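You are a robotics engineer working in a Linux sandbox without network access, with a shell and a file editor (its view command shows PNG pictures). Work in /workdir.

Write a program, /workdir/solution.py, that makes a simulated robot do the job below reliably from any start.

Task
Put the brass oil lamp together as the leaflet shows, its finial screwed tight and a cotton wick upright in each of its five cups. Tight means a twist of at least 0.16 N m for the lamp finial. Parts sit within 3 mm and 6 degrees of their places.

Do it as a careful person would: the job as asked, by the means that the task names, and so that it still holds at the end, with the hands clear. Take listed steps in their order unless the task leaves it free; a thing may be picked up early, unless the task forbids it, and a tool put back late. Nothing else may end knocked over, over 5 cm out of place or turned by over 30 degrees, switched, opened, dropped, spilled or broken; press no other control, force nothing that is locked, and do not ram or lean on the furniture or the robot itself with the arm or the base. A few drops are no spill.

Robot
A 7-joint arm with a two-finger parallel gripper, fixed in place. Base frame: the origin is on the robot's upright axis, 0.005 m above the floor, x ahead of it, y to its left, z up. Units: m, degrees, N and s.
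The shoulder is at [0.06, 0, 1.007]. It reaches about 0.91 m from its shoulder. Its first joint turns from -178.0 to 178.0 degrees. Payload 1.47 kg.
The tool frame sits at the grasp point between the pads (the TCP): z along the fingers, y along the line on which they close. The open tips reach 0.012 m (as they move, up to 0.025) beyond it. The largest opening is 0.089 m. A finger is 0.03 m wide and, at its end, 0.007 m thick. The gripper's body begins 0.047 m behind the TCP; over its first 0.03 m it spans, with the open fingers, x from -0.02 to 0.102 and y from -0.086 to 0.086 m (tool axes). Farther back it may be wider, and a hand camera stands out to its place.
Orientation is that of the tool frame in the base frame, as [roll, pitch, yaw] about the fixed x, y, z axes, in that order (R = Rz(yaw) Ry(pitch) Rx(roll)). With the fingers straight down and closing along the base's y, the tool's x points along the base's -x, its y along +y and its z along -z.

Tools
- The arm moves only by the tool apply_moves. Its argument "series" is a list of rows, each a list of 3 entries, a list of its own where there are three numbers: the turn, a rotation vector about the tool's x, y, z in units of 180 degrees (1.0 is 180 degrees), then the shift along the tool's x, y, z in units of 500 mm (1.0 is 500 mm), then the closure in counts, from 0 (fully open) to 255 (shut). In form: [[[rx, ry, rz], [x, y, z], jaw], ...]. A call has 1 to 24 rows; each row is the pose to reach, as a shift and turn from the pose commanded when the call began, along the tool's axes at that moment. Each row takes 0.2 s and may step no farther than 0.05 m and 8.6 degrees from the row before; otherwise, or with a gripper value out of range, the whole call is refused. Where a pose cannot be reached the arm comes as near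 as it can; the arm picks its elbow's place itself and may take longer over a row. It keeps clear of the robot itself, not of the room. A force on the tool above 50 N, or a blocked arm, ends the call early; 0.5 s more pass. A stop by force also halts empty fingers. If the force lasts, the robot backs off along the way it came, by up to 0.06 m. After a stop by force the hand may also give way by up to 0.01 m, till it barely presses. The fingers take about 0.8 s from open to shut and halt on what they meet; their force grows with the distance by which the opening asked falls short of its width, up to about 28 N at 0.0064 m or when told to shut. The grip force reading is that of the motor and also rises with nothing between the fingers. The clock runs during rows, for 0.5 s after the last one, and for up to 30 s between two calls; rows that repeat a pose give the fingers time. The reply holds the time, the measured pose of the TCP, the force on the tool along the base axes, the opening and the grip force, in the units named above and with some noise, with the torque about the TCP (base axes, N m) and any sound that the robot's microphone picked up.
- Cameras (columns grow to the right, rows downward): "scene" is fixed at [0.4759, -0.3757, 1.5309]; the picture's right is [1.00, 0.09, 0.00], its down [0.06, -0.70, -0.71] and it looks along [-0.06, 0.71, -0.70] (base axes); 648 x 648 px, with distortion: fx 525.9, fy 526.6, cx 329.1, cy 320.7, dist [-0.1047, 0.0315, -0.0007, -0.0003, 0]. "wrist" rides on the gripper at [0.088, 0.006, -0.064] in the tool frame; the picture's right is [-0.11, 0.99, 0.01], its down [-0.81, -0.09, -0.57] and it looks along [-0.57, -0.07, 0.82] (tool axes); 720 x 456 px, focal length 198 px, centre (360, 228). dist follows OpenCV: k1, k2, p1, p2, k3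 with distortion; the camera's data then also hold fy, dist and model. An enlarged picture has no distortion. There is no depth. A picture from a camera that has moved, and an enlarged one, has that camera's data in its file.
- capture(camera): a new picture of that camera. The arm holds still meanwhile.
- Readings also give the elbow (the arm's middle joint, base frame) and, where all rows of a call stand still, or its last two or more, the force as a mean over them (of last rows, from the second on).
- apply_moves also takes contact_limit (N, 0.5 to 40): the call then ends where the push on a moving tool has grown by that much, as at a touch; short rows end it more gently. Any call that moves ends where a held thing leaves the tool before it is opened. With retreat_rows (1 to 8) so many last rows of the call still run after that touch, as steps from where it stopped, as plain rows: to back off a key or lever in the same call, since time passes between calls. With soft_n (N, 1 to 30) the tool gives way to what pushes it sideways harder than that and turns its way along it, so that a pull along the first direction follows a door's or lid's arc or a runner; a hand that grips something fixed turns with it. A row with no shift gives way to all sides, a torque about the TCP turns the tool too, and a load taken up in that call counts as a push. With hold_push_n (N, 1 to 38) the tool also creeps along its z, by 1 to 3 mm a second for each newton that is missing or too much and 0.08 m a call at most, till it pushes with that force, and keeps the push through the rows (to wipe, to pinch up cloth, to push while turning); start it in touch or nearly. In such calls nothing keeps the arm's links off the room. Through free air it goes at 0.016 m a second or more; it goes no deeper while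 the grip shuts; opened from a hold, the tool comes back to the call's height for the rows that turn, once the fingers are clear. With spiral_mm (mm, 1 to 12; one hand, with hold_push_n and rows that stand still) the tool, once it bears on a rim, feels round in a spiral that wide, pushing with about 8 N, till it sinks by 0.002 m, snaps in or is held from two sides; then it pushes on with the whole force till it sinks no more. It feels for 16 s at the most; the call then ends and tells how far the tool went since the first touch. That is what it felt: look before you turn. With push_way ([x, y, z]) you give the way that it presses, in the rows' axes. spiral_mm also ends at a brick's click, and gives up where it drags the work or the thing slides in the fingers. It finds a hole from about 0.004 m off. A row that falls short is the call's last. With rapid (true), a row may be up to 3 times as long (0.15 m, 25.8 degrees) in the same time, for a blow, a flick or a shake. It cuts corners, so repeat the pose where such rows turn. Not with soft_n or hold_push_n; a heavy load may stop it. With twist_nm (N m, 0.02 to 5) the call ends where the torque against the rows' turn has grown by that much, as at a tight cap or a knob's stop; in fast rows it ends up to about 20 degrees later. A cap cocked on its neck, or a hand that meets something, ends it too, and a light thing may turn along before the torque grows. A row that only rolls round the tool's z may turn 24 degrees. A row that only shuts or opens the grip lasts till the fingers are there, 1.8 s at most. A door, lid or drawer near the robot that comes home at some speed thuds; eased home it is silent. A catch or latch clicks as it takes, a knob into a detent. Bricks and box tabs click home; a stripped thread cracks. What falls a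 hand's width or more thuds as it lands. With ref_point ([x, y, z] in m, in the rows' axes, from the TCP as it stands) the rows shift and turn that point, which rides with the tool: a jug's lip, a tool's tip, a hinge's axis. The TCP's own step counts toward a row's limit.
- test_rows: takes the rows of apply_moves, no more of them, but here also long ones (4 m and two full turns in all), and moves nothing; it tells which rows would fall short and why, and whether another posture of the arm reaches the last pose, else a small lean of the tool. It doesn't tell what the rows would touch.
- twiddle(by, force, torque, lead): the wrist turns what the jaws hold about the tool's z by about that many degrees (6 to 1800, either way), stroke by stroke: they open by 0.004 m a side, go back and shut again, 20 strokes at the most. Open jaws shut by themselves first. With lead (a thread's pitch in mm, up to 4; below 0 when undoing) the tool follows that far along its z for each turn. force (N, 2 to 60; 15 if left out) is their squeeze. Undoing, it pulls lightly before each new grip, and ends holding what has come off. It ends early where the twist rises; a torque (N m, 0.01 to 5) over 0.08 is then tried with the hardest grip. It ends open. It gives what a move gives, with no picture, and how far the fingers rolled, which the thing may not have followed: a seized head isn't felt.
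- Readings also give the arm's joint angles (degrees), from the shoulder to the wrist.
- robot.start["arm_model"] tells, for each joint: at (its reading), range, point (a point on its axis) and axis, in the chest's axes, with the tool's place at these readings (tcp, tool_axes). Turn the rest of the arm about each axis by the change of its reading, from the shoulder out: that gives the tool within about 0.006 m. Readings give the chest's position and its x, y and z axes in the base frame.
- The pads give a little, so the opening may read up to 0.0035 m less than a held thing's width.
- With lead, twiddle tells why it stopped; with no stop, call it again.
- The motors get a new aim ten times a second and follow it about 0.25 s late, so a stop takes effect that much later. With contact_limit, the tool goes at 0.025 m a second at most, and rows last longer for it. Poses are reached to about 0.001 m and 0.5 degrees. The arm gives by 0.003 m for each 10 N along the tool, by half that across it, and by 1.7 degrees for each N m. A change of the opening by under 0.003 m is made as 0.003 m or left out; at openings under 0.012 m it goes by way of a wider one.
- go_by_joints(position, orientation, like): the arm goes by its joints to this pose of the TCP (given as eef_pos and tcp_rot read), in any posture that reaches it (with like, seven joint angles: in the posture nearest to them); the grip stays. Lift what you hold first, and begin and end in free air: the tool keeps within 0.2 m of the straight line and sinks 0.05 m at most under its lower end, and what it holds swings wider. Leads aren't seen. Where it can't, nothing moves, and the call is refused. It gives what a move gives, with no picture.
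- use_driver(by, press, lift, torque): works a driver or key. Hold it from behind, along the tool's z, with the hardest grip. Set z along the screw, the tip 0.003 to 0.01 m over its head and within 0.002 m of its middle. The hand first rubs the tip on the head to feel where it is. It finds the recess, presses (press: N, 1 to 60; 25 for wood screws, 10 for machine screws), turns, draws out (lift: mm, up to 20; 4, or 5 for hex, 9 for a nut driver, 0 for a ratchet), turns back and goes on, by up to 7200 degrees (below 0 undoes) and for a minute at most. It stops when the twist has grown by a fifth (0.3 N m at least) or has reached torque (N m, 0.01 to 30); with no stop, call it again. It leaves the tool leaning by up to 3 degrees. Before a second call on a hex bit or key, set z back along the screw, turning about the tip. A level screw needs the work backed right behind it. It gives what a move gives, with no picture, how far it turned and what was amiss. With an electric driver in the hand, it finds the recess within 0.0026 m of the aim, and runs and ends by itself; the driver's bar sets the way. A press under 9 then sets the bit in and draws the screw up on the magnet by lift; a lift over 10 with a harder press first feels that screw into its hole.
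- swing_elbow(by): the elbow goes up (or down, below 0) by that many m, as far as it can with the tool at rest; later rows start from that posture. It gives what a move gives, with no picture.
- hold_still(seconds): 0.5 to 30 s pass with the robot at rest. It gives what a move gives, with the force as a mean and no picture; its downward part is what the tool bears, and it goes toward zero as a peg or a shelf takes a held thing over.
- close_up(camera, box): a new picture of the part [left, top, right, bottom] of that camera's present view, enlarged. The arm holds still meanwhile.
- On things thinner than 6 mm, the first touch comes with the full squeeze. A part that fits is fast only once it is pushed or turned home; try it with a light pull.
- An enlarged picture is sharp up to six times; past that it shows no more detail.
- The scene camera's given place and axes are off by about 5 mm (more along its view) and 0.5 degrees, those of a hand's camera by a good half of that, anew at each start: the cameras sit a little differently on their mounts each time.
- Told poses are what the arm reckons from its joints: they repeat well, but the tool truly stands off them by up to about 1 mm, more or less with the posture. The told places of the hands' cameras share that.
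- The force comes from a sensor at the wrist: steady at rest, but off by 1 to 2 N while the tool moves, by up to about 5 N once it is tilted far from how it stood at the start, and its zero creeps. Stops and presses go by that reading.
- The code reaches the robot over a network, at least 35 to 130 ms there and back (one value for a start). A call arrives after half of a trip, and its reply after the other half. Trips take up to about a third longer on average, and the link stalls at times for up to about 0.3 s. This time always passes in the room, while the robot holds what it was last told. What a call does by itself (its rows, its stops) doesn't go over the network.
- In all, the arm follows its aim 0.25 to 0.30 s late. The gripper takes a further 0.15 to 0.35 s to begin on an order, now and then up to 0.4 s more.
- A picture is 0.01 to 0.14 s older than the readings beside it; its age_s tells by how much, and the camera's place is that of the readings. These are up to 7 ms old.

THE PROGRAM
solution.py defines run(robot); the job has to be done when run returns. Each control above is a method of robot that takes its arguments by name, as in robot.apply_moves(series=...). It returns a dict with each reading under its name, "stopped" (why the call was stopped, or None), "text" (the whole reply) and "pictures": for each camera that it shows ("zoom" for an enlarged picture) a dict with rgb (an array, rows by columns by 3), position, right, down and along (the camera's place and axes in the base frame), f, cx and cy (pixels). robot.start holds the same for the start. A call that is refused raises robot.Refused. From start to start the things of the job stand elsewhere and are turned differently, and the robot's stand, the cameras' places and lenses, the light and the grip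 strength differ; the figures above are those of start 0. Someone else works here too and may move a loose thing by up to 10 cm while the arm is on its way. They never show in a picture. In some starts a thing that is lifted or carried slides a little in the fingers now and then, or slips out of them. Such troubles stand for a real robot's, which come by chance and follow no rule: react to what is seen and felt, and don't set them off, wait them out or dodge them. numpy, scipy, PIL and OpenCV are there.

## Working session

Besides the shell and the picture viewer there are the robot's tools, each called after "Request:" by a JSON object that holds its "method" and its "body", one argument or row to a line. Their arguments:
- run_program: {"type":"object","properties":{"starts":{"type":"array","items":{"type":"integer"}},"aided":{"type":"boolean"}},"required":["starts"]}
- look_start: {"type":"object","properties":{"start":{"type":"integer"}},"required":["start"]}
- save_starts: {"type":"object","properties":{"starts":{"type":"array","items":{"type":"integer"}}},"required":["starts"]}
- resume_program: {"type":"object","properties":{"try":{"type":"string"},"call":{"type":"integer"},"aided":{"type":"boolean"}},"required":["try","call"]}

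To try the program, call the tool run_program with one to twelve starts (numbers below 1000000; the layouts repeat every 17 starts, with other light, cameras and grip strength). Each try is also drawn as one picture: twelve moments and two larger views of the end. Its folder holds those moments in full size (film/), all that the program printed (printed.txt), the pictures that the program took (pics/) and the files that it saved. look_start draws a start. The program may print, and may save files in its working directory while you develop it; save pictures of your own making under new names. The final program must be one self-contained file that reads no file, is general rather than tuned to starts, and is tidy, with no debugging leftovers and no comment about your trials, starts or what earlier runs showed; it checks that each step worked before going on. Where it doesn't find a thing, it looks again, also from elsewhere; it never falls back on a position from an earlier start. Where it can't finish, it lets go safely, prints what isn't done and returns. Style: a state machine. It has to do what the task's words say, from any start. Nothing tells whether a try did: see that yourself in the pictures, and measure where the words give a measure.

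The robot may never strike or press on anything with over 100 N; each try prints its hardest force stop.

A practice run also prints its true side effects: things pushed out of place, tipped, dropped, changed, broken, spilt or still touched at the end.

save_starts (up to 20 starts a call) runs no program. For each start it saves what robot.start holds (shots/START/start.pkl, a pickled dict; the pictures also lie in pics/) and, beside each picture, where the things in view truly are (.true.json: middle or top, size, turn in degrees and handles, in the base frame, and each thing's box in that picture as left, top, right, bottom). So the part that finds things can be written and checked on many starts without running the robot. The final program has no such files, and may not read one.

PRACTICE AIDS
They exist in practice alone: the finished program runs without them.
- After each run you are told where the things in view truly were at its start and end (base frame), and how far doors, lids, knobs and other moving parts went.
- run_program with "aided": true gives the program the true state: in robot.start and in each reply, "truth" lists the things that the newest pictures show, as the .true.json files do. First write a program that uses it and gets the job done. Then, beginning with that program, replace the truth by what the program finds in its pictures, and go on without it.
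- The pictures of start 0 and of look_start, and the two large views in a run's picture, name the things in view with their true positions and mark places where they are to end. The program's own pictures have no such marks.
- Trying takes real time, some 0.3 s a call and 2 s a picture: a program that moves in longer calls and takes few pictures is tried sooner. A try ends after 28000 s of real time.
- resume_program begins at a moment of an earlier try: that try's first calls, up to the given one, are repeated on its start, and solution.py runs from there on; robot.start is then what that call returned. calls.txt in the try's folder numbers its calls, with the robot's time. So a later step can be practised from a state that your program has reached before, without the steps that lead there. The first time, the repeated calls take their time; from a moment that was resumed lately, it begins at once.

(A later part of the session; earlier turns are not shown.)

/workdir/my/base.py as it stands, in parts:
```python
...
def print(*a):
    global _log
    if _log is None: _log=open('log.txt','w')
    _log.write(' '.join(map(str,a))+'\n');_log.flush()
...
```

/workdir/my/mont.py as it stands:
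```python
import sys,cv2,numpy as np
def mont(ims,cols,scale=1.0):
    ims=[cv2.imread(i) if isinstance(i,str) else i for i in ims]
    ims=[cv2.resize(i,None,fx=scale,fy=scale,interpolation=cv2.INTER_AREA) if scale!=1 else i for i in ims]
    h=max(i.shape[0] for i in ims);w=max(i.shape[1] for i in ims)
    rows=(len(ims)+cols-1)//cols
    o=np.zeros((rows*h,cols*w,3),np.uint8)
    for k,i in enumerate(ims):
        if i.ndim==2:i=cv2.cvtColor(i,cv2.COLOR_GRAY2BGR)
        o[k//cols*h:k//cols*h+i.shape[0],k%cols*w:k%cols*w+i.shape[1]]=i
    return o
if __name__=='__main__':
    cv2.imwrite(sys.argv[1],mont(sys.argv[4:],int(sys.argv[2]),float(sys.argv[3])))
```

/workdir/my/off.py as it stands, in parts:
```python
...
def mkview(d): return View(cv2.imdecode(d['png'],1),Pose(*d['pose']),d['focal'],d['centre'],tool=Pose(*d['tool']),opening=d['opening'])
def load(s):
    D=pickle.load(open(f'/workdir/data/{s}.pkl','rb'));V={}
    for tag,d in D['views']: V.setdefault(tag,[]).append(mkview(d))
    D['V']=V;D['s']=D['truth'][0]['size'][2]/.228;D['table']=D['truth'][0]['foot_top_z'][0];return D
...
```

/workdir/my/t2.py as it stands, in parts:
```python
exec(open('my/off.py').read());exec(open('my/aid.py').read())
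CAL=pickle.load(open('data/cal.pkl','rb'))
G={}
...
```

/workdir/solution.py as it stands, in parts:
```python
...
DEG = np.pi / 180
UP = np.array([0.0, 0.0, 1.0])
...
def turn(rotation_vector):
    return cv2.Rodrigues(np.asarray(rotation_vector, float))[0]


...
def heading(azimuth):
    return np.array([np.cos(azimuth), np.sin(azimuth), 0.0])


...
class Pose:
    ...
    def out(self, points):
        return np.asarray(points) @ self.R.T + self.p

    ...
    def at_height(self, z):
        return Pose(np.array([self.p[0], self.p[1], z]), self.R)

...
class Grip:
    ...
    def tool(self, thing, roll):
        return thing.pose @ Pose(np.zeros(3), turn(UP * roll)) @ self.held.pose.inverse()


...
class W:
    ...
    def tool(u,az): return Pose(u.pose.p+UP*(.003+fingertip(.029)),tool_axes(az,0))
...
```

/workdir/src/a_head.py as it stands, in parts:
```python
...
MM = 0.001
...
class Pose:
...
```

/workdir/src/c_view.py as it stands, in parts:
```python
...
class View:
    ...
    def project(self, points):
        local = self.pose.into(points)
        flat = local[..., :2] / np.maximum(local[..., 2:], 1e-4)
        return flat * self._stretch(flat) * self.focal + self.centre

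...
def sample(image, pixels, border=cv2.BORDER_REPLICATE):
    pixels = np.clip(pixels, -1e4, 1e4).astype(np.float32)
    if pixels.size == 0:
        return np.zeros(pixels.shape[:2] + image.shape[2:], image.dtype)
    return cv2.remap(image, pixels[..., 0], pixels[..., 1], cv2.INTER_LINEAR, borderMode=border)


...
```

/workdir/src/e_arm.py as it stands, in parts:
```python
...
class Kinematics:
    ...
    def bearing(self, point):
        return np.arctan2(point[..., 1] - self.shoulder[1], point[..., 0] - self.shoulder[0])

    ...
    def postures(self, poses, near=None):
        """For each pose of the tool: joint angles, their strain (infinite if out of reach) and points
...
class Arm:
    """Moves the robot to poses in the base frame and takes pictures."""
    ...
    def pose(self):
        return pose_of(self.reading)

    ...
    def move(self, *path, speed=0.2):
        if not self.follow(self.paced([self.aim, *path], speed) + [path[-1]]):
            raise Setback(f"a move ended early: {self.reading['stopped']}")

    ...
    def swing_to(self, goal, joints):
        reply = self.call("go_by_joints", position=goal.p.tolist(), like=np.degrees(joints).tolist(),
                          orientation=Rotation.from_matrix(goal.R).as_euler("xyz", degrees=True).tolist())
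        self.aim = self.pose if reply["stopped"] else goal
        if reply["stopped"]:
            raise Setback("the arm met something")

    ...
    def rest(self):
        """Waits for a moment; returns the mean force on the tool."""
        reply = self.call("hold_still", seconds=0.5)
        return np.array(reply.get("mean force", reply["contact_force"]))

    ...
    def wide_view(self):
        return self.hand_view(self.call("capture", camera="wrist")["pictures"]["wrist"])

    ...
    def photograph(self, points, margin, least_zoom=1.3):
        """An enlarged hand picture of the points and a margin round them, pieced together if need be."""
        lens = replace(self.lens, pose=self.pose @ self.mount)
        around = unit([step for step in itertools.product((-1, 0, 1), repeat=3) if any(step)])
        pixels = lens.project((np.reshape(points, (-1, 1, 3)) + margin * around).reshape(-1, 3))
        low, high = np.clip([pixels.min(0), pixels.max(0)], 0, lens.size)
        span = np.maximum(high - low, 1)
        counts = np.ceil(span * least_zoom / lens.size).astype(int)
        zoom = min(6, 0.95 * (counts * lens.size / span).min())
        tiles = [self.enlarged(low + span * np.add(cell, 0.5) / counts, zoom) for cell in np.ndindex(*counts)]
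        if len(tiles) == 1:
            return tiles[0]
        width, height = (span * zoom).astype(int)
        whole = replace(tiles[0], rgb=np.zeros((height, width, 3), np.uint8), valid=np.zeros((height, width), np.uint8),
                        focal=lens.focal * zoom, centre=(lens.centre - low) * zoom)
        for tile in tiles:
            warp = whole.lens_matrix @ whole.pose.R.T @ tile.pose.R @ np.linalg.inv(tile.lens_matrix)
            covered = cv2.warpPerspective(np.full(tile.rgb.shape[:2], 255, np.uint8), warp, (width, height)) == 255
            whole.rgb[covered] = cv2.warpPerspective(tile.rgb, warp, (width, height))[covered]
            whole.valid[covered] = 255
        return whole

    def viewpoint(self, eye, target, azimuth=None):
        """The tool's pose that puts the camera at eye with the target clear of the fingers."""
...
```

View /workdir/my/a.png

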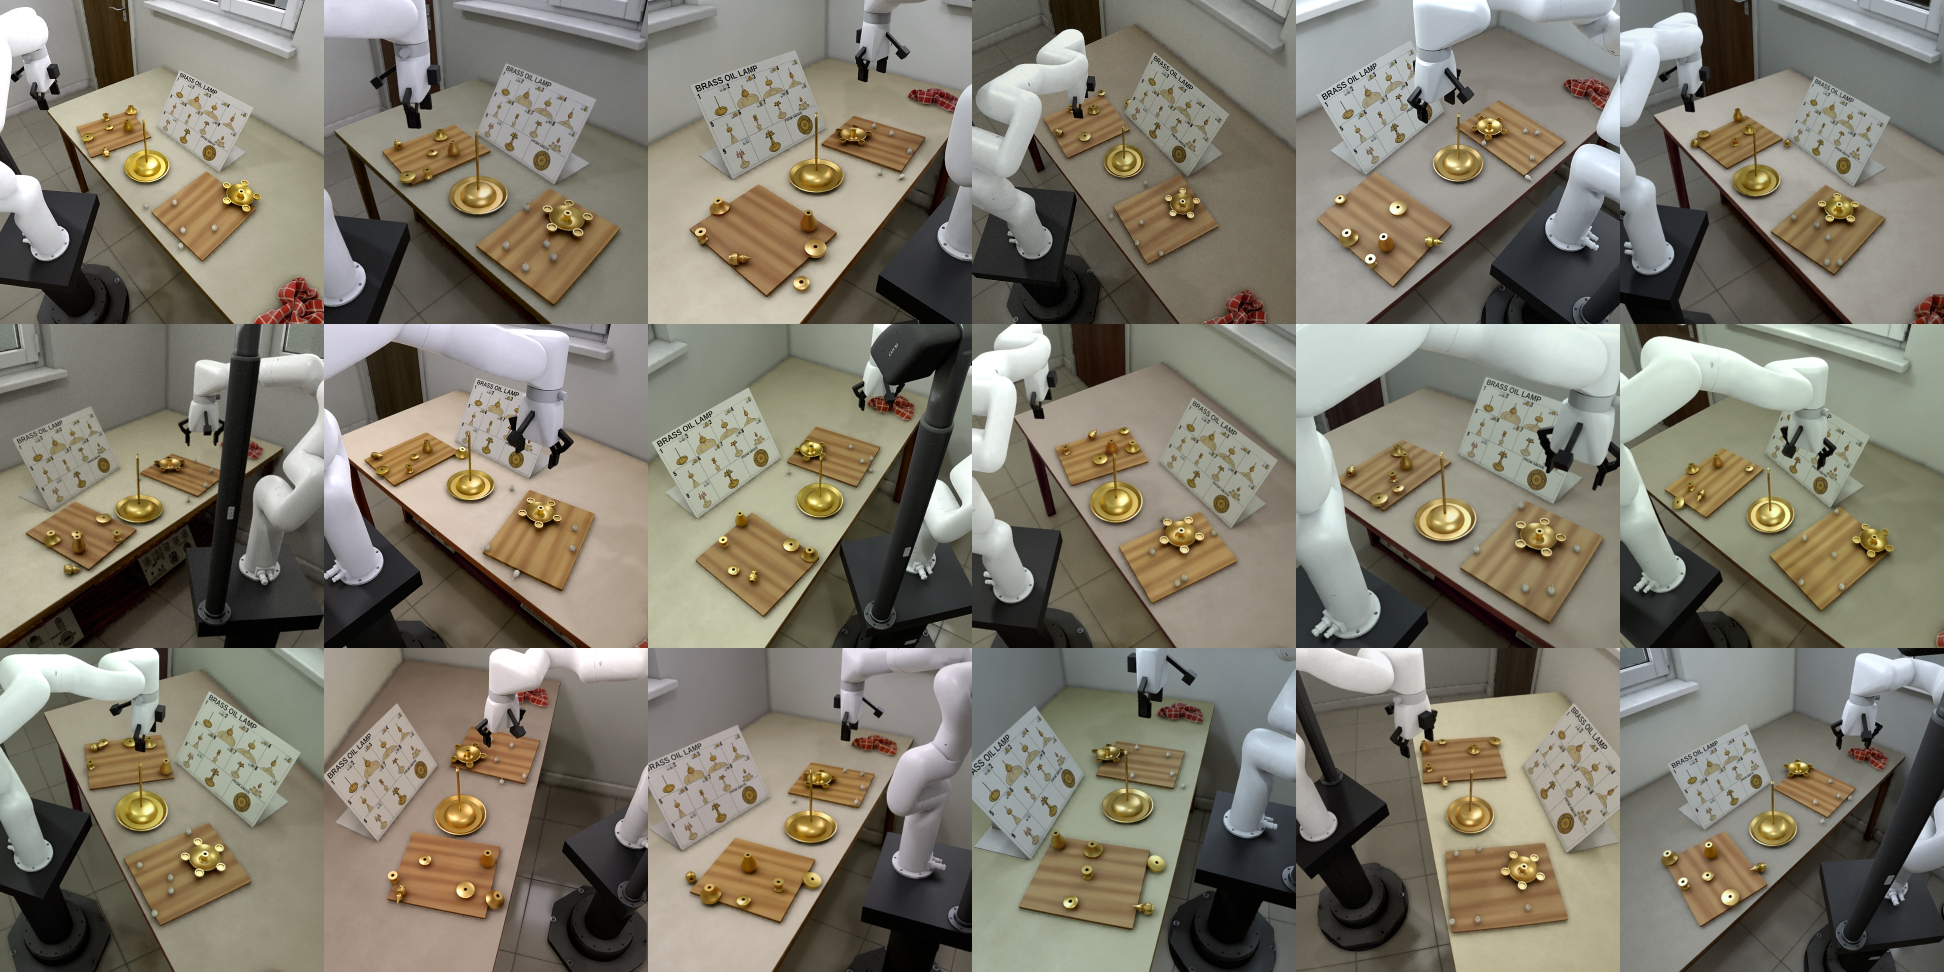

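View /workdir/my/b.png

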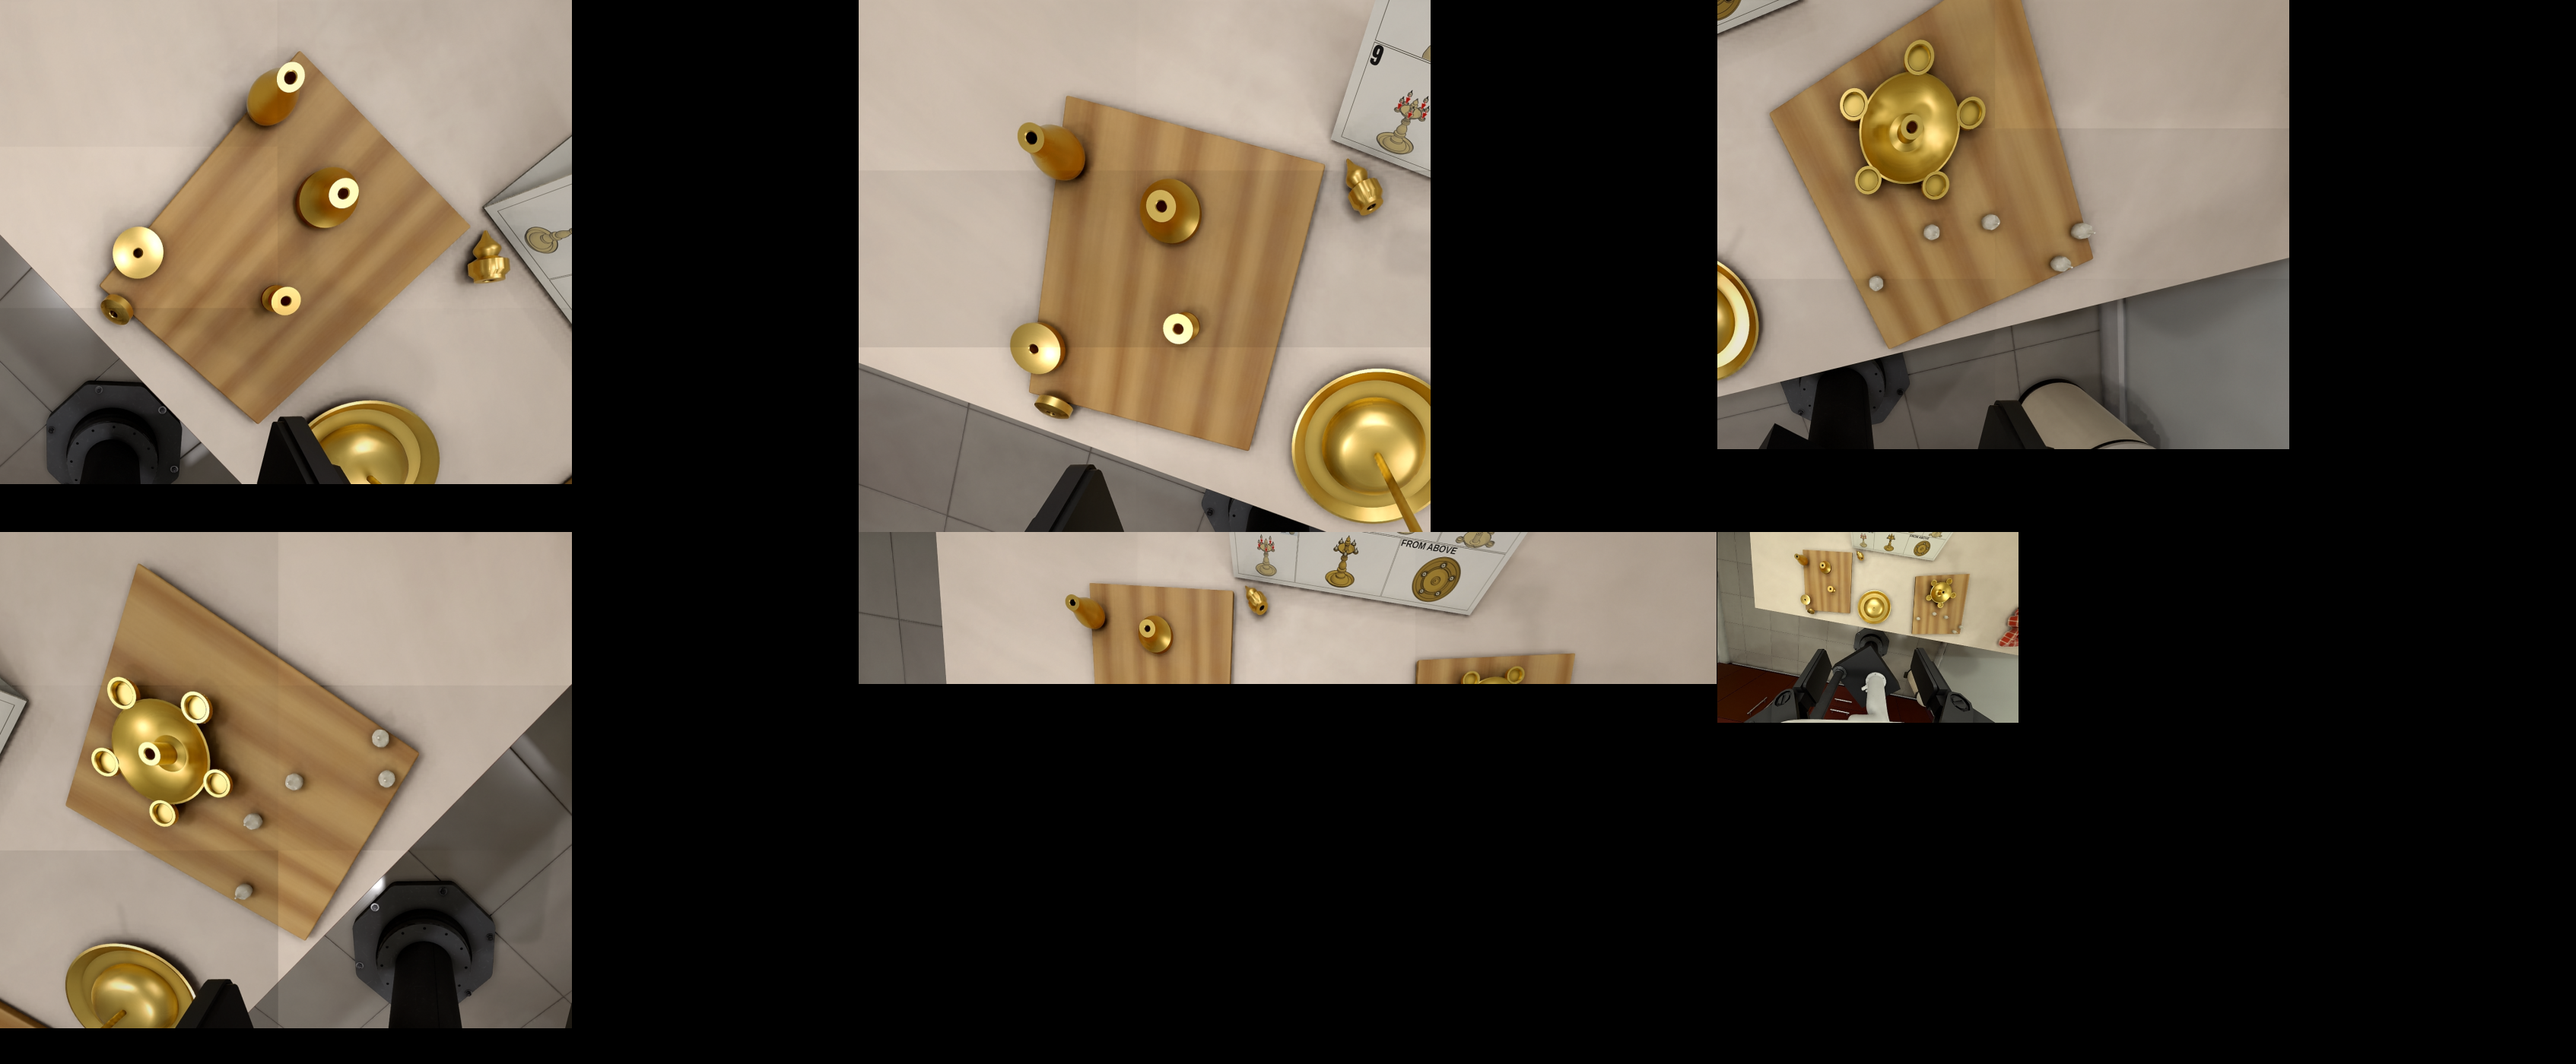

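```bash
cd /workdir && cat > my/v1.py <<'E'
exec(open('my/off.py').read())
for s in range(18):
    D=pickle.load(open(f'data/{s}.pkl','rb'));sc=D['truth'][0]['size'][2]/.228;F=np.array(D['truth'][0]['centre']);b=np.arctan2(F[1],F[0]-.06);R=turn(UP*b)
    print(s,round(sc,3),end=' ')
    for k,t in sorted(D['more'].items()):
        if 'board' in k or 'leaf' in k: print(k[5:9],(np.array(t['size'])/sc*1000).round(),((np.array(t['centre'])-F)@R)[:2],round((t['yaw']-b/DEG+180)%180-90),end=' | ')
    print()
E
python3 my/v1.py
python3 - <<'E'
import re
s=open('/workdir/src/e_arm.py').read()
old=s[s.index("            whole.rgb[covered] = cv2.warp"):s.index("            whole.valid[covered] = 255")]
new='''            rgb, shared = cv2.warpPerspective(tile.rgb, warp, (width, height)), covered & (whole.valid > 0)
            gain = np.median((whole.rgb[shared] + 1.0) / (rgb[shared] + 1.0), 0) if shared.any() else 0.9
            whole.rgb[covered] = np.minimum(rgb[covered] * gain + 0.5, 255)
'''
open('/workdir/src/e_arm.py','w').write(s.replace(old,new))
E
cat > my/collect2.py <<'E'
import pickle,time
def run(robot):
    arm=Arm(robot);T=robot.start['truth'];K=arm.model;out=[]
    foot=T[0];F=np.r_[foot['centre'][:2],foot['foot_top_z'][0]]
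    def go(pose):
        q,st,_=K.postures([pose]);arm.swing_to(pose,q[0]);arm.rest()
    def keep(tag,v): out.append((tag,dict(png=cv2.imencode('.png',v.rgb)[1],pose=(v.pose.p,v.pose.R),focal=v.focal,centre=v.centre,tool=(v.tool.p,v.tool.R),opening=v.opening)))
    arm.move(arm.pose.at_height(1.12))
    b=K.bearing(F);rad=heading(b);tan=heading(b+np.pi/2)
    go(arm.viewpoint(F+UP*.52,F+rad*.28+UP*.08));keep('fwd',arm.wide_view());arm.rest()
    L=[t for t in arm.reading['truth'] if 'leaf' in t['name']][0];c=np.array(L['centre']);R=turn(UP*L['yaw']*DEG)
    pts=c+np.array([[x*.21,y*.08-.02,y*.135] for x in(-1,1) for y in(-1,1)])@R.T
    keep('leaf',arm.photograph(pts,.02,4.5))
    eye=c-R[:,1]*.25+UP*.36
    go(arm.viewpoint(eye+R[:,0]*.1,c));keep('fwd',arm.wide_view());keep('leaf',arm.photograph(pts,.02,2.))
    go(arm.viewpoint(F+UP*.56,F-rad*.04));keep('top',arm.wide_view())
    pickle.dump(dict(views=out,leaf=L),open('o.pkl','wb'))
E
cat src/*.py my/collect2.py > solution.py
```

```text
0 1.079 stem [229. 272.  10.] [0.06 0.28] -21 | wick [229. 272.  10.] [-0.03 -0.31] -7 | amp  [373. 171. 235.] [ 0.29 -0.06] -8 | 
1 1.031 stem [240. 308.  13.] [0.05 0.29] -7 | wick [240. 308.  13.] [ 0.02 -0.26] 1 | amp  [400. 183. 252.] [0.32 0.06] -6 | 
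2 0.925 stem [250. 303.  13.] [-0.02  0.26] -6 | wick [250. 303.  13.] [-0.05 -0.27] 2 | amp  [435. 200. 276.] [ 0.25 -0.06] -9 | 
3 0.934 stem [269. 313.  14.] [0.03 0.25] -17 | wick [269. 313.  14.] [-0.08 -0.28] -19 | amp  [446. 204. 282.] [ 0.24 -0.05] -11 | 
4 0.943 stem [247. 333.  13.] [0.02 0.31] 2 | wick [247. 333.  13.] [-0.05 -0.23] -7 | amp  [424. 195. 268.] [0.29 0.03] 3 | 
5 1.013 stem [244. 289.  12.] [0.13 0.24] -6 | wick [244. 289.  12.] [-0.   -0.33] 0 | amp  [386. 177. 244.] [ 0.34 -0.11] -11 | 
6 1.044 stem [230. 291.  11.] [0.06 0.23] 4 | wick [230. 291.  11.] [ 0.03 -0.33] 1 | amp  [401. 184. 254.] [0.37 0.02] 6 | 
7 0.969 stem [237. 321.  12.] [-0.02  0.3 ] -4 | wick [237. 321.  12.] [-0.03 -0.31] 10 | amp  [405. 186. 256.] [0.27 0.06] -2 | 
8 0.939 stem [267. 310.  14.] [-0.    0.32] -1 | wick [267. 310.  14.] [ 0.1  -0.23] 11 | amp  [442. 202. 279.] [0.36 0.12] -2 | 
9 1.079 stem [207. 291.  10.] [0.13 0.22] -23 | wick [207. 291.  10.] [-0.01 -0.3 ] -20 | amp  [366. 168. 231.] [ 0.31 -0.18] -10 | 
10 1.009 stem [243. 311.  12.] [0.09 0.28] -3 | wick [243. 311.  12.] [ 0.03 -0.27] -4 | amp  [397. 181. 251.] [ 0.36 -0.05] -9 | 
11 0.947 stem [243. 331.  14.] [-0.07  0.27] 17 | wick [243. 331.  14.] [ 0.06 -0.24] 2 | amp  [417. 191. 264.] [0.27 0.1 ] 2 | 
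12 1.039 stem [241. 302.  12.] [0.06 0.25] -17 | wick [241. 302.  12.] [ 0.02 -0.28] -1 | amp  [395. 181. 249.] [ 0.36 -0.01] 11 | 
13 1.026 stem [245. 286.  12.] [0.01 0.23] -4 | wick [245. 286.  12.] [-0.09 -0.32] -11 | amp  [385. 176. 243.] [ 0.28 -0.07] -19 | 
14 1.031 stem [250. 273.  11.] [0.02 0.28] 9 | wick [250. 273.  11.] [ 0.07 -0.29] 10 | amp  [396. 181. 250.] [0.35 0.1 ] -9 | 
15 0.956 stem [250. 297.  13.] [0.03 0.29] 2 | wick [250. 297.  13.] [ 0.   -0.24] -2 | amp  [423. 193. 267.] [0.29 0.07] -1 | 
16 0.93 stem [270. 338.  13.] [0.   0.29] 0 | wick [270. 338.  13.] [ 0.06 -0.27] 0 | amp  [452. 206. 285.] [0.36 0.03] 6 | 
17 1.079 stem [229. 272.  10.] [0.06 0.28] -21 | wick [229. 272.  10.] [-0.03 -0.31] -7 | amp  [373. 171. 235.] [ 0.29 -0.06] -8 | 
```

Request:
{"method": "run_program", "body": {
  "starts": [0,1,2,3,4,5],
  "aided": true
}}

```text
start 0: the program ran to its end; ended at 13 s after 16 calls; force stops 0; side effects: none; picture: runs/023_start0/film.png
truly, at the start (base frame, m): lamp foot middle [0.335, 0.377, 0.858], turned 128.0 degrees; lamp bell middle [0.203, 0.754, 0.764], turned 105.0 degrees; wide lamp collar middle [0.038, 0.526, 0.754], turned 144.0 degrees; lamp vase middle [0.216, 0.605, 0.776], turned -37.0 degrees; narrow lamp collar middle [0.121, 0.606, 0.754], turned 122.0 degrees; lamp neck middle [0.089, 0.68, 0.762], turned 131.0 degrees; lamp oil dish middle [0.702, 0.242, 0.765], turned -22.0 degrees; cotton wick middle [0.459, 0.191, 0.762], turned 155.0 degrees; cotton wick middle [0.356, 0.177, 0.75], turned -58.0 degrees; cotton wick middle [0.599, 0.096, 0.762], turned 81.0 degrees; cotton wick middle [0.489, 0.029, 0.75], turned 115.0 degrees; cotton wick middle [0.494, 0.08, 0.762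], turned 155.0 degrees; lamp finial middle [0.145, 0.439, 0.755], turned -76.0 degrees; lamp stem board middle [0.141, 0.59, 0.74], turned -57.0 degrees
truly, at the end (base frame, m): lamp foot middle [0.335, 0.377, 0.858], turned 128.0 degrees; lamp bell middle [0.203, 0.754, 0.764], turned 105.0 degrees; wide lamp collar middle [0.038, 0.526, 0.754], turned 144.0 degrees; lamp vase middle [0.216, 0.605, 0.776], turned -37.0 degrees; narrow lamp collar middle [0.121, 0.606, 0.754], turned 122.0 degrees; lamp neck middle [0.089, 0.68, 0.762], turned 131.0 degrees; lamp oil dish middle [0.702, 0.242, 0.765], turned -22.0 degrees; cotton wick middle [0.459, 0.191, 0.762], turned 155.0 degrees; cotton wick middle [0.356, 0.177, 0.75], turned -58.0 degrees; cotton wick middle [0.599, 0.096, 0.762], turned 81.0 degrees; cotton wick middle [0.489, 0.029, 0.75], turned 115.0 degrees; cotton wick middle [0.494, 0.08, 0.762], turned 155.0 degrees; lamp finial middle [0.145, 0.439, 0.755], turned -76.0 degrees

start 1: the program crashed; ended at 6 s after 5 calls; force stops 0; side effects: none; picture: runs/023_start1/film.png
truly, at the start (base frame, m): lamp foot middle [0.346, 0.354, 0.853], turned 43.0 degrees; lamp bell middle [0.157, 0.659, 0.766], turned 75.0 degrees; wide lamp collar middle [0.107, 0.401, 0.756], turned -131.0 degrees; lamp vase middle [0.23, 0.555, 0.777], turned 11.0 degrees; narrow lamp collar middle [0.154, 0.543, 0.756], turned -178.0 degrees; lamp neck middle [0.171, 0.418, 0.764], turned -47.0 degrees; lamp oil dish middle [0.605, 0.265, 0.767], turned -10.0 degrees; cotton wick middle [0.494, 0.297, 0.763], turned 100.0 degrees; cotton wick middle [0.496, 0.09, 0.763], turned 82.0 degrees; cotton wick middle [0.563, 0.128, 0.763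], turned 35.0 degrees; cotton wick middle [0.444, 0.153, 0.763], turned -91.0 degrees; cotton wick middle [0.547, 0.168, 0.763], turned -95.0 degrees; lamp finial middle [0.009, 0.585, 0.763], turned 126.0 degrees; lamp stem board middle [0.158, 0.575, 0.742], turned -46.0 degrees
truly, at the end (base frame, m): lamp foot middle [0.346, 0.354, 0.853], turned 43.0 degrees; lamp bell middle [0.157, 0.659, 0.766], turned 75.0 degrees; wide lamp collar middle [0.107, 0.401, 0.756], turned -131.0 degrees; lamp vase middle [0.23, 0.555, 0.777], turned 11.0 degrees; narrow lamp collar middle [0.154, 0.543, 0.756], turned -178.0 degrees; lamp neck middle [0.171, 0.418, 0.764], turned -47.0 degrees; lamp oil dish middle [0.605, 0.265, 0.767], turned -10.0 degrees; cotton wick middle [0.494, 0.297, 0.763], turned 100.0 degrees; cotton wick middle [0.496, 0.09, 0.763], turned 82.0 degrees; cotton wick middle [0.563, 0.128, 0.763], turned 35.0 degrees; cotton wick middle [0.444, 0.153, 0.763], turned -91.0 degrees; cotton wick middle [0.547, 0.168, 0.763], turned -95.0 degrees; lamp finial middle [0.009, 0.585, 0.763], turned 126.0 degrees
Traceback (most recent call last):
  File "solution.py", line 1026, in run
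    L=[t for t in arm.reading['truth'] if 'leaf' in t['name']][0];c=np.array(L['centre']);R=turn(UP*L['yaw']*DEG)
      ~~~~~~~~~~~~~~~~~~~~~~~~~~~~~~~~~~~~~~~~~~~~~~~~~~~~~~~~^^^
IndexError: list index out of range

start 2: the program ran to its end; ended at 15 s after 22 calls; force stops 0; side effects: none; picture: runs/023_start2/film.png
truly, at the start (base frame, m): lamp foot middle [0.492, 0.051, 0.847], turned -136.0 degrees; lamp bell middle [0.579, 0.328, 0.769], turned -169.0 degrees; wide lamp collar middle [0.305, 0.263, 0.761], turned -169.0 degrees; lamp vase middle [0.365, 0.221, 0.779], turned -171.0 degrees; narrow lamp collar middle [0.27, 0.347, 0.749], turned -174.0 degrees; lamp neck middle [0.524, 0.418, 0.768], turned -13.0 degrees; lamp oil dish middle [0.531, -0.175, 0.77], turned -4.0 degrees; cotton wick middle [0.359, -0.085, 0.755], turned -46.0 degrees; cotton wick middle [0.343, -0.229, 0.767], turned -44.0 degrees; cotton wick middle [0.444, -0.283, 0.767], turned 168.0 degrees; cotton wick middle [0.302, -0.107, 0.748], turned -166.0 degrees; cotton wick middle [0.517, -0.286, 0.767], turned 30.0 degrees; lamp finial middle [0.404, 0.398, 0.767], turned -133.0 degrees; lamp wick board middle [0.471, -0.223, 0.748], turned -81.0 degrees; oil lamp leaflet middle [0.751, 0.018, 0.869], turned -92.0 degrees
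truly, at the end (base frame, m): lamp foot middle [0.492, 0.051, 0.847], turned -136.0 degrees; lamp bell middle [0.579, 0.328, 0.769], turned -169.0 degrees; wide lamp collar middle [0.305, 0.263, 0.761], turned -169.0 degrees; lamp vase middle [0.365, 0.221, 0.779], turned -171.0 degrees; narrow lamp collar middle [0.27, 0.347, 0.749], turned -174.0 degrees; lamp neck middle [0.524, 0.418, 0.768], turned -13.0 degrees; lamp oil dish middle [0.531, -0.175, 0.77], turned -4.0 degrees; cotton wick middle [0.359, -0.085, 0.755], turned -46.0 degrees; cotton wick middle [0.343, -0.229, 0.767], turned -44.0 degrees; cotton wick middle [0.444, -0.283, 0.767], turned 168.0 degrees; cotton wick middle [0.302, -0.107, 0.748], turned -166.0 degrees; cotton wick middle [0.517, -0.286, 0.767], turned 30.0 degrees; lamp finial middle [0.404, 0.398, 0.767], turned -133.0 degrees

start 3: the program ran to its end; ended at 13 s after 22 calls; force stops 0; side effects: none; picture: runs/023_start3/film.png
truly, at the start (base frame, m): lamp foot middle [0.335, 0.369, 0.854], turned 31.0 degrees; lamp bell middle [0.173, 0.618, 0.776], turned 174.0 degrees; wide lamp collar middle [0.161, 0.466, 0.767], turned -127.0 degrees; lamp vase middle [0.333, 0.679, 0.765], turned 148.0 degrees; narrow lamp collar middle [0.192, 0.724, 0.767], turned -69.0 degrees; lamp neck middle [0.076, 0.611, 0.774], turned -77.0 degrees; lamp oil dish middle [0.567, 0.191, 0.777], turned -1.0 degrees; cotton wick middle [0.429, 0.272, 0.761], turned 44.0 degrees; cotton wick middle [0.418, 0.023, 0.774], turned -27.0 degrees; cotton wick middle [0.5, -0.007, 0.774], turned -42.0 degrees; cotton wick middle [0.315, 0.121, 0.761], turned 19.0 degrees; cotton wick middle [0.425, 0.102, 0.774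], turned -147.0 degrees; lamp finial middle [0.045, 0.478, 0.774], turned 150.0 degrees; lamp stem board middle [0.151, 0.545, 0.754], turned -54.0 degrees; oil lamp leaflet middle [0.518, 0.537, 0.88], turned -48.0 degrees
truly, at the end (base frame, m): lamp foot middle [0.335, 0.369, 0.854], turned 31.0 degrees; lamp bell middle [0.173, 0.618, 0.776], turned 174.0 degrees; wide lamp collar middle [0.161, 0.466, 0.767], turned -127.0 degrees; lamp vase middle [0.333, 0.679, 0.765], turned 148.0 degrees; narrow lamp collar middle [0.192, 0.724, 0.767], turned -69.0 degrees; lamp neck middle [0.076, 0.611, 0.774], turned -77.0 degrees; lamp oil dish middle [0.567, 0.191, 0.777], turned -1.0 degrees; cotton wick middle [0.429, 0.272, 0.761], turned 44.0 degrees; cotton wick middle [0.418, 0.023, 0.774], turned -27.0 degrees; cotton wick middle [0.5, -0.007, 0.774], turned -42.0 degrees; cotton wick middle [0.315, 0.121, 0.761], turned 19.0 degrees; cotton wick middle [0.425, 0.102, 0.774], turned -147.0 degrees; lamp finial middle [0.045, 0.478, 0.774], turned 150.0 degrees

start 4: the program ran to its end; ended at 13 s after 19 calls; force stops 0; side effects: none; picture: runs/023_start4/film.png
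truly, at the start (base frame, m): lamp foot middle [0.458, 0.007, 0.843], turned 64.0 degrees; lamp bell middle [0.495, 0.418, 0.764], turned 64.0 degrees; wide lamp collar middle [0.464, 0.262, 0.755], turned 121.0 degrees; lamp vase middle [0.401, 0.364, 0.774], turned 96.0 degrees; narrow lamp collar middle [0.617, 0.356, 0.755], turned 60.0 degrees; lamp neck middle [0.391, 0.423, 0.762], turned 35.0 degrees; lamp oil dish middle [0.475, -0.186, 0.765], turned 177.0 degrees; cotton wick middle [0.444, -0.11, 0.762], turned -39.0 degrees; cotton wick middle [0.247, -0.091, 0.743], turned 84.0 degrees; cotton wick middle [0.335, -0.277, 0.762], turned 17.0 degrees; cotton wick middle [0.284, -0.16, 0.762], turned 160.0 degrees; cotton wick middle [0.372, -0.255, 0.762], turned 151.0 degrees; lamp finial middle [0.309, 0.273, 0.762], turned -145.0 degrees; lamp stem board middle [0.469, 0.32, 0.742], turned -87.0 degrees; oil lamp leaflet middle [0.752, 0.045, 0.862], turned -86.0 degrees; lamp wick board middle [0.409, -0.219, 0.742], turned -96.0 degrees
truly, at the end (base frame, m): lamp foot middle [0.458, 0.007, 0.843], turned 64.0 degrees; lamp bell middle [0.495, 0.418, 0.764], turned 64.0 degrees; wide lamp collar middle [0.464, 0.262, 0.755], turned 121.0 degrees; lamp vase middle [0.401, 0.364, 0.774], turned 96.0 degrees; narrow lamp collar middle [0.617, 0.356, 0.755], turned 60.0 degrees; lamp neck middle [0.391, 0.423, 0.762], turned 35.0 degrees; lamp oil dish middle [0.475, -0.186, 0.765], turned 177.0 degrees; cotton wick middle [0.444, -0.11, 0.762], turned -39.0 degrees; cotton wick middle [0.247, -0.091, 0.743], turned 84.0 degrees; cotton wick middle [0.335, -0.277, 0.762], turned 17.0 degrees; cotton wick middle [0.284, -0.16, 0.762], turned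 160.0 degrees; cotton wick middle [0.372, -0.255, 0.762], turned 151.0 degrees; lamp finial middle [0.309, 0.273, 0.762], turned -145.0 degrees

start 5: the program crashed; ended at 6 s after 5 calls; force stops 0; side effects: none; picture: runs/023_start5/film.png
truly, at the start (base frame, m): lamp foot middle [0.298, 0.388, 0.858], turned -131.0 degrees; lamp bell middle [0.205, 0.685, 0.772], turned 83.0 degrees; wide lamp collar middle [0.02, 0.624, 0.762], turned 107.0 degrees; lamp vase middle [0.135, 0.769, 0.783], turned 100.0 degrees; narrow lamp collar middle [0.001, 0.562, 0.759], turned -151.0 degrees; lamp neck middle [0.17, 0.583, 0.77], turned 2.0 degrees; lamp oil dish middle [0.601, 0.277, 0.773], turned 8.0 degrees; cotton wick middle [0.458, 0.215, 0.77], turned 8.0 degrees; cotton wick middle [0.578, 0.055, 0.77], turned 31.0 degrees; cotton wick middle [0.615, 0.06, 0.77], turned 153.0 degrees; cotton wick middle [0.536, 0.194, 0.77], turned 161.0 degrees; cotton wick middle [0.575, 0.147, 0.77], turned -166.0 degrees; lamp finial middle [0.376, 0.638, 0.754], turned 78.0 degrees; lamp stem board middle [0.167, 0.626, 0.749], turned -38.0 degrees
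truly, at the end (base frame, m): lamp foot middle [0.298, 0.388, 0.858], turned -131.0 degrees; lamp bell middle [0.205, 0.685, 0.772], turned 83.0 degrees; wide lamp collar middle [0.02, 0.624, 0.762], turned 107.0 degrees; lamp vase middle [0.135, 0.769, 0.783], turned 100.0 degrees; narrow lamp collar middle [0.001, 0.562, 0.759], turned -151.0 degrees; lamp neck middle [0.17, 0.583, 0.77], turned 2.0 degrees; lamp oil dish middle [0.601, 0.277, 0.773], turned 8.0 degrees; cotton wick middle [0.458, 0.215, 0.77], turned 8.0 degrees; cotton wick middle [0.578, 0.055, 0.77], turned 31.0 degrees; cotton wick middle [0.615, 0.06, 0.77], turned 153.0 degrees; cotton wick middle [0.536, 0.194, 0.77], turned 161.0 degrees; cotton wick middle [0.575, 0.147, 0.77], turned -166.0 degrees; lamp finial middle [0.376, 0.638, 0.754], turned 78.0 degrees
Traceback (most recent call last):
  File "solution.py", line 1026, in run
    L=[t for t in arm.reading['truth'] if 'leaf' in t['name']][0];c=np.array(L['centre']);R=turn(UP*L['yaw']*DEG)
      ~~~~~~~~~~~~~~~~~~~~~~~~~~~~~~~~~~~~~~~~~~~~~~~~~~~~~~~~^^^
IndexError: list index out of range
```

```bash
cd /workdir && cat > my/v1.py <<'E'
exec(open('my/off.py').read())
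D=pickle.load(open('runs/023_start2/o.pkl','rb'));V=[mkview(d) for t,d in D['views']]
print([(v.size,v.focal) for v in V],D['leaf'])
cv2.imwrite('my/a.png',V[1].rgb[...,::-1])
E
python3 my/v1.py
```

```text
[(array([720, 456]), array([239.4, 239.4])), (array([2052, 1223]), array([1427.73, 1427.73])), (array([720, 456]), array([239.4, 239.4])), (array([683, 470]), array([455.07, 455.07])), (array([720, 456]), array([239.4, 239.4]))] {'name': 'oil lamp leaflet', 'centre': [0.751, 0.018, 0.869], 'size': [0.403, 0.185, 0.255], 'yaw': -92.0, 'tilt': 0, 'foot_top_z': [0.742, 0.996]}
```

View /workdir/my/a.png

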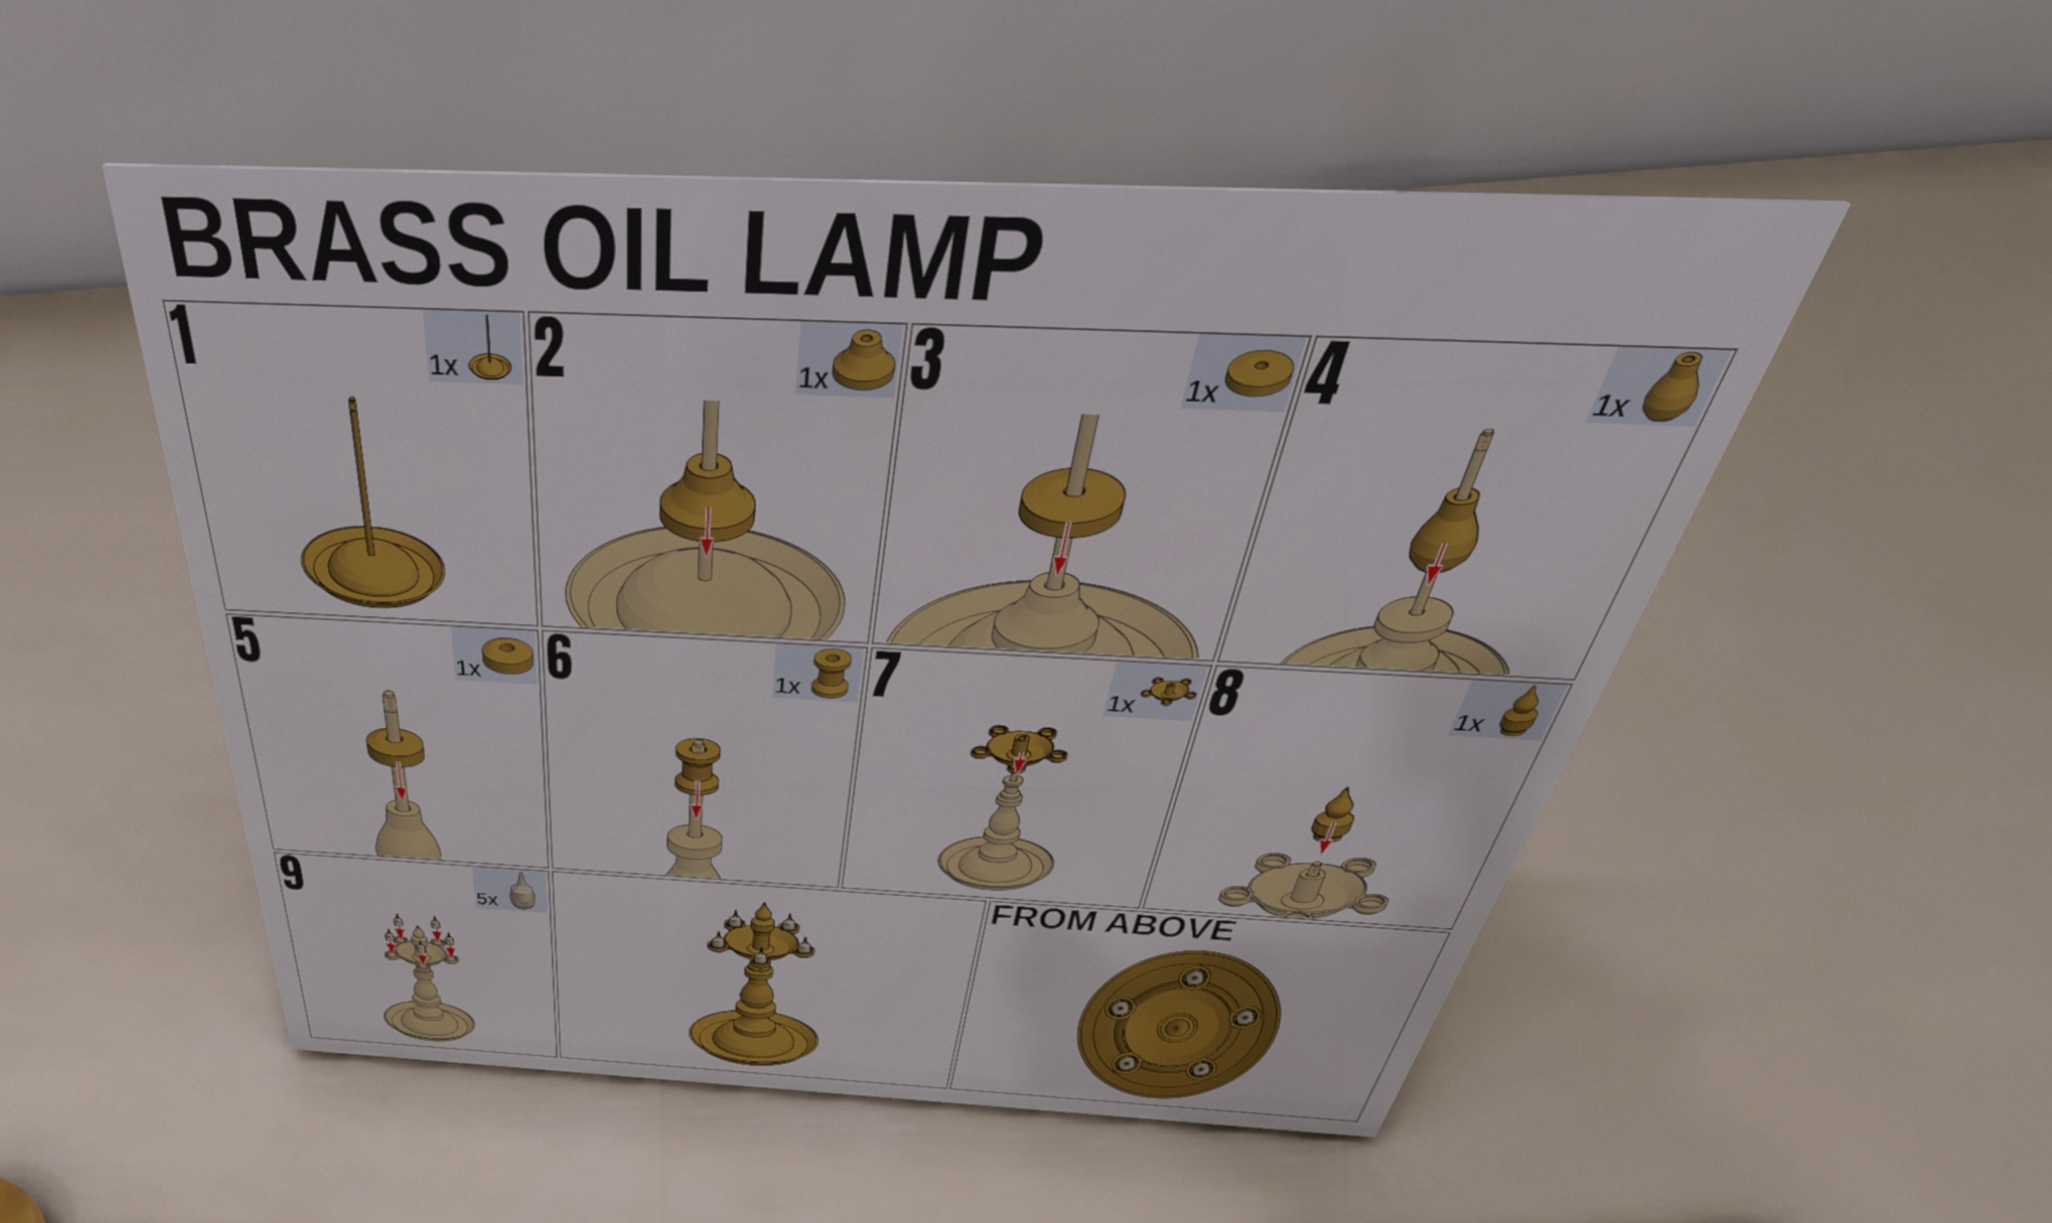

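```bash
cd /workdir && cat > my/v1.py <<'E'
exec(open('my/off.py').read())
D=pickle.load(open('runs/023_start2/o.pkl','rb'));V=[mkview(d) for t,d in D['views']];C=pickle.load(open('data/cal.pkl','rb'))
v=V[1];v=replace(v,pose=v.pose@Pose(*C[2][:2]))
px=np.array([[296,1049],[1376,1136],[1850,204],[104,165]],float)
def cs(x):
    R=turn(UP*x[3])@turn([x[4],0,0]);P=Pose(x[:3],R);return P,P.out([[-.2015,0,0],[.2015,0,0],[.2015,x[5],0],[-.2015,x[5],0]])
r=least_squares(lambda x:(v.project(cs(x)[1])-px).ravel(),[.66,.02,.742,-1.6,1.1,.28]);print(r.x*1000,r.x[3:5]/DEG,r.fun)
P=cs(r.x)[0];k=.403/.4
x,y=np.meshgrid(np.arange(-200,200,1/3),np.arange(r.x[5]/k*1000,0,-1/3))
im=sample(v.rgb,v.project(P.out(np.dstack([x,y,0*x])*MM*k)))[...,::-1].copy();im=np.clip(im*1.6,0,255).astype(np.uint8)
g=im.mean(2)
for nm,prof,co in (('x top',g[150:320].mean(0),x[0]),('x bot',g[-200:-60].mean(0),x[0]),('y',np.median(g,1),y[:,0])):
    d=ndimage.median_filter(prof,21)-prof;print(nm,[round(co[i],1) for i in range(1,len(d)-1) if d[i]>20 and d[i]>=d[i-1] and d[i]>d[i+1]])
cv2.imwrite('my/a.png',im);print(im.shape)
E
python3 my/v1.py | sed 's/np.float64//g'
```

```text
[  659.03    19.16   745.78 -1605.39  1048.43   288.64] [-91.98  60.07] [-1.54 -0.21 -1.08 -0.02  0.66 -0.77  0.98  1.  ]
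x top [(-192.3), (-145.7), (-144.3), (-97.3), (-96.0), (-50.7), (-1.0), (0.3), (45.3), (95.0), (96.3), (142.3), (191.3)]
x bot [(-192.3), (-97.3), (-96.0), (47.0), (48.3), (191.3)]
y [(257.2), (173.2), (90.8), (89.2), (6.8)]
(860, 1200, 3)
```

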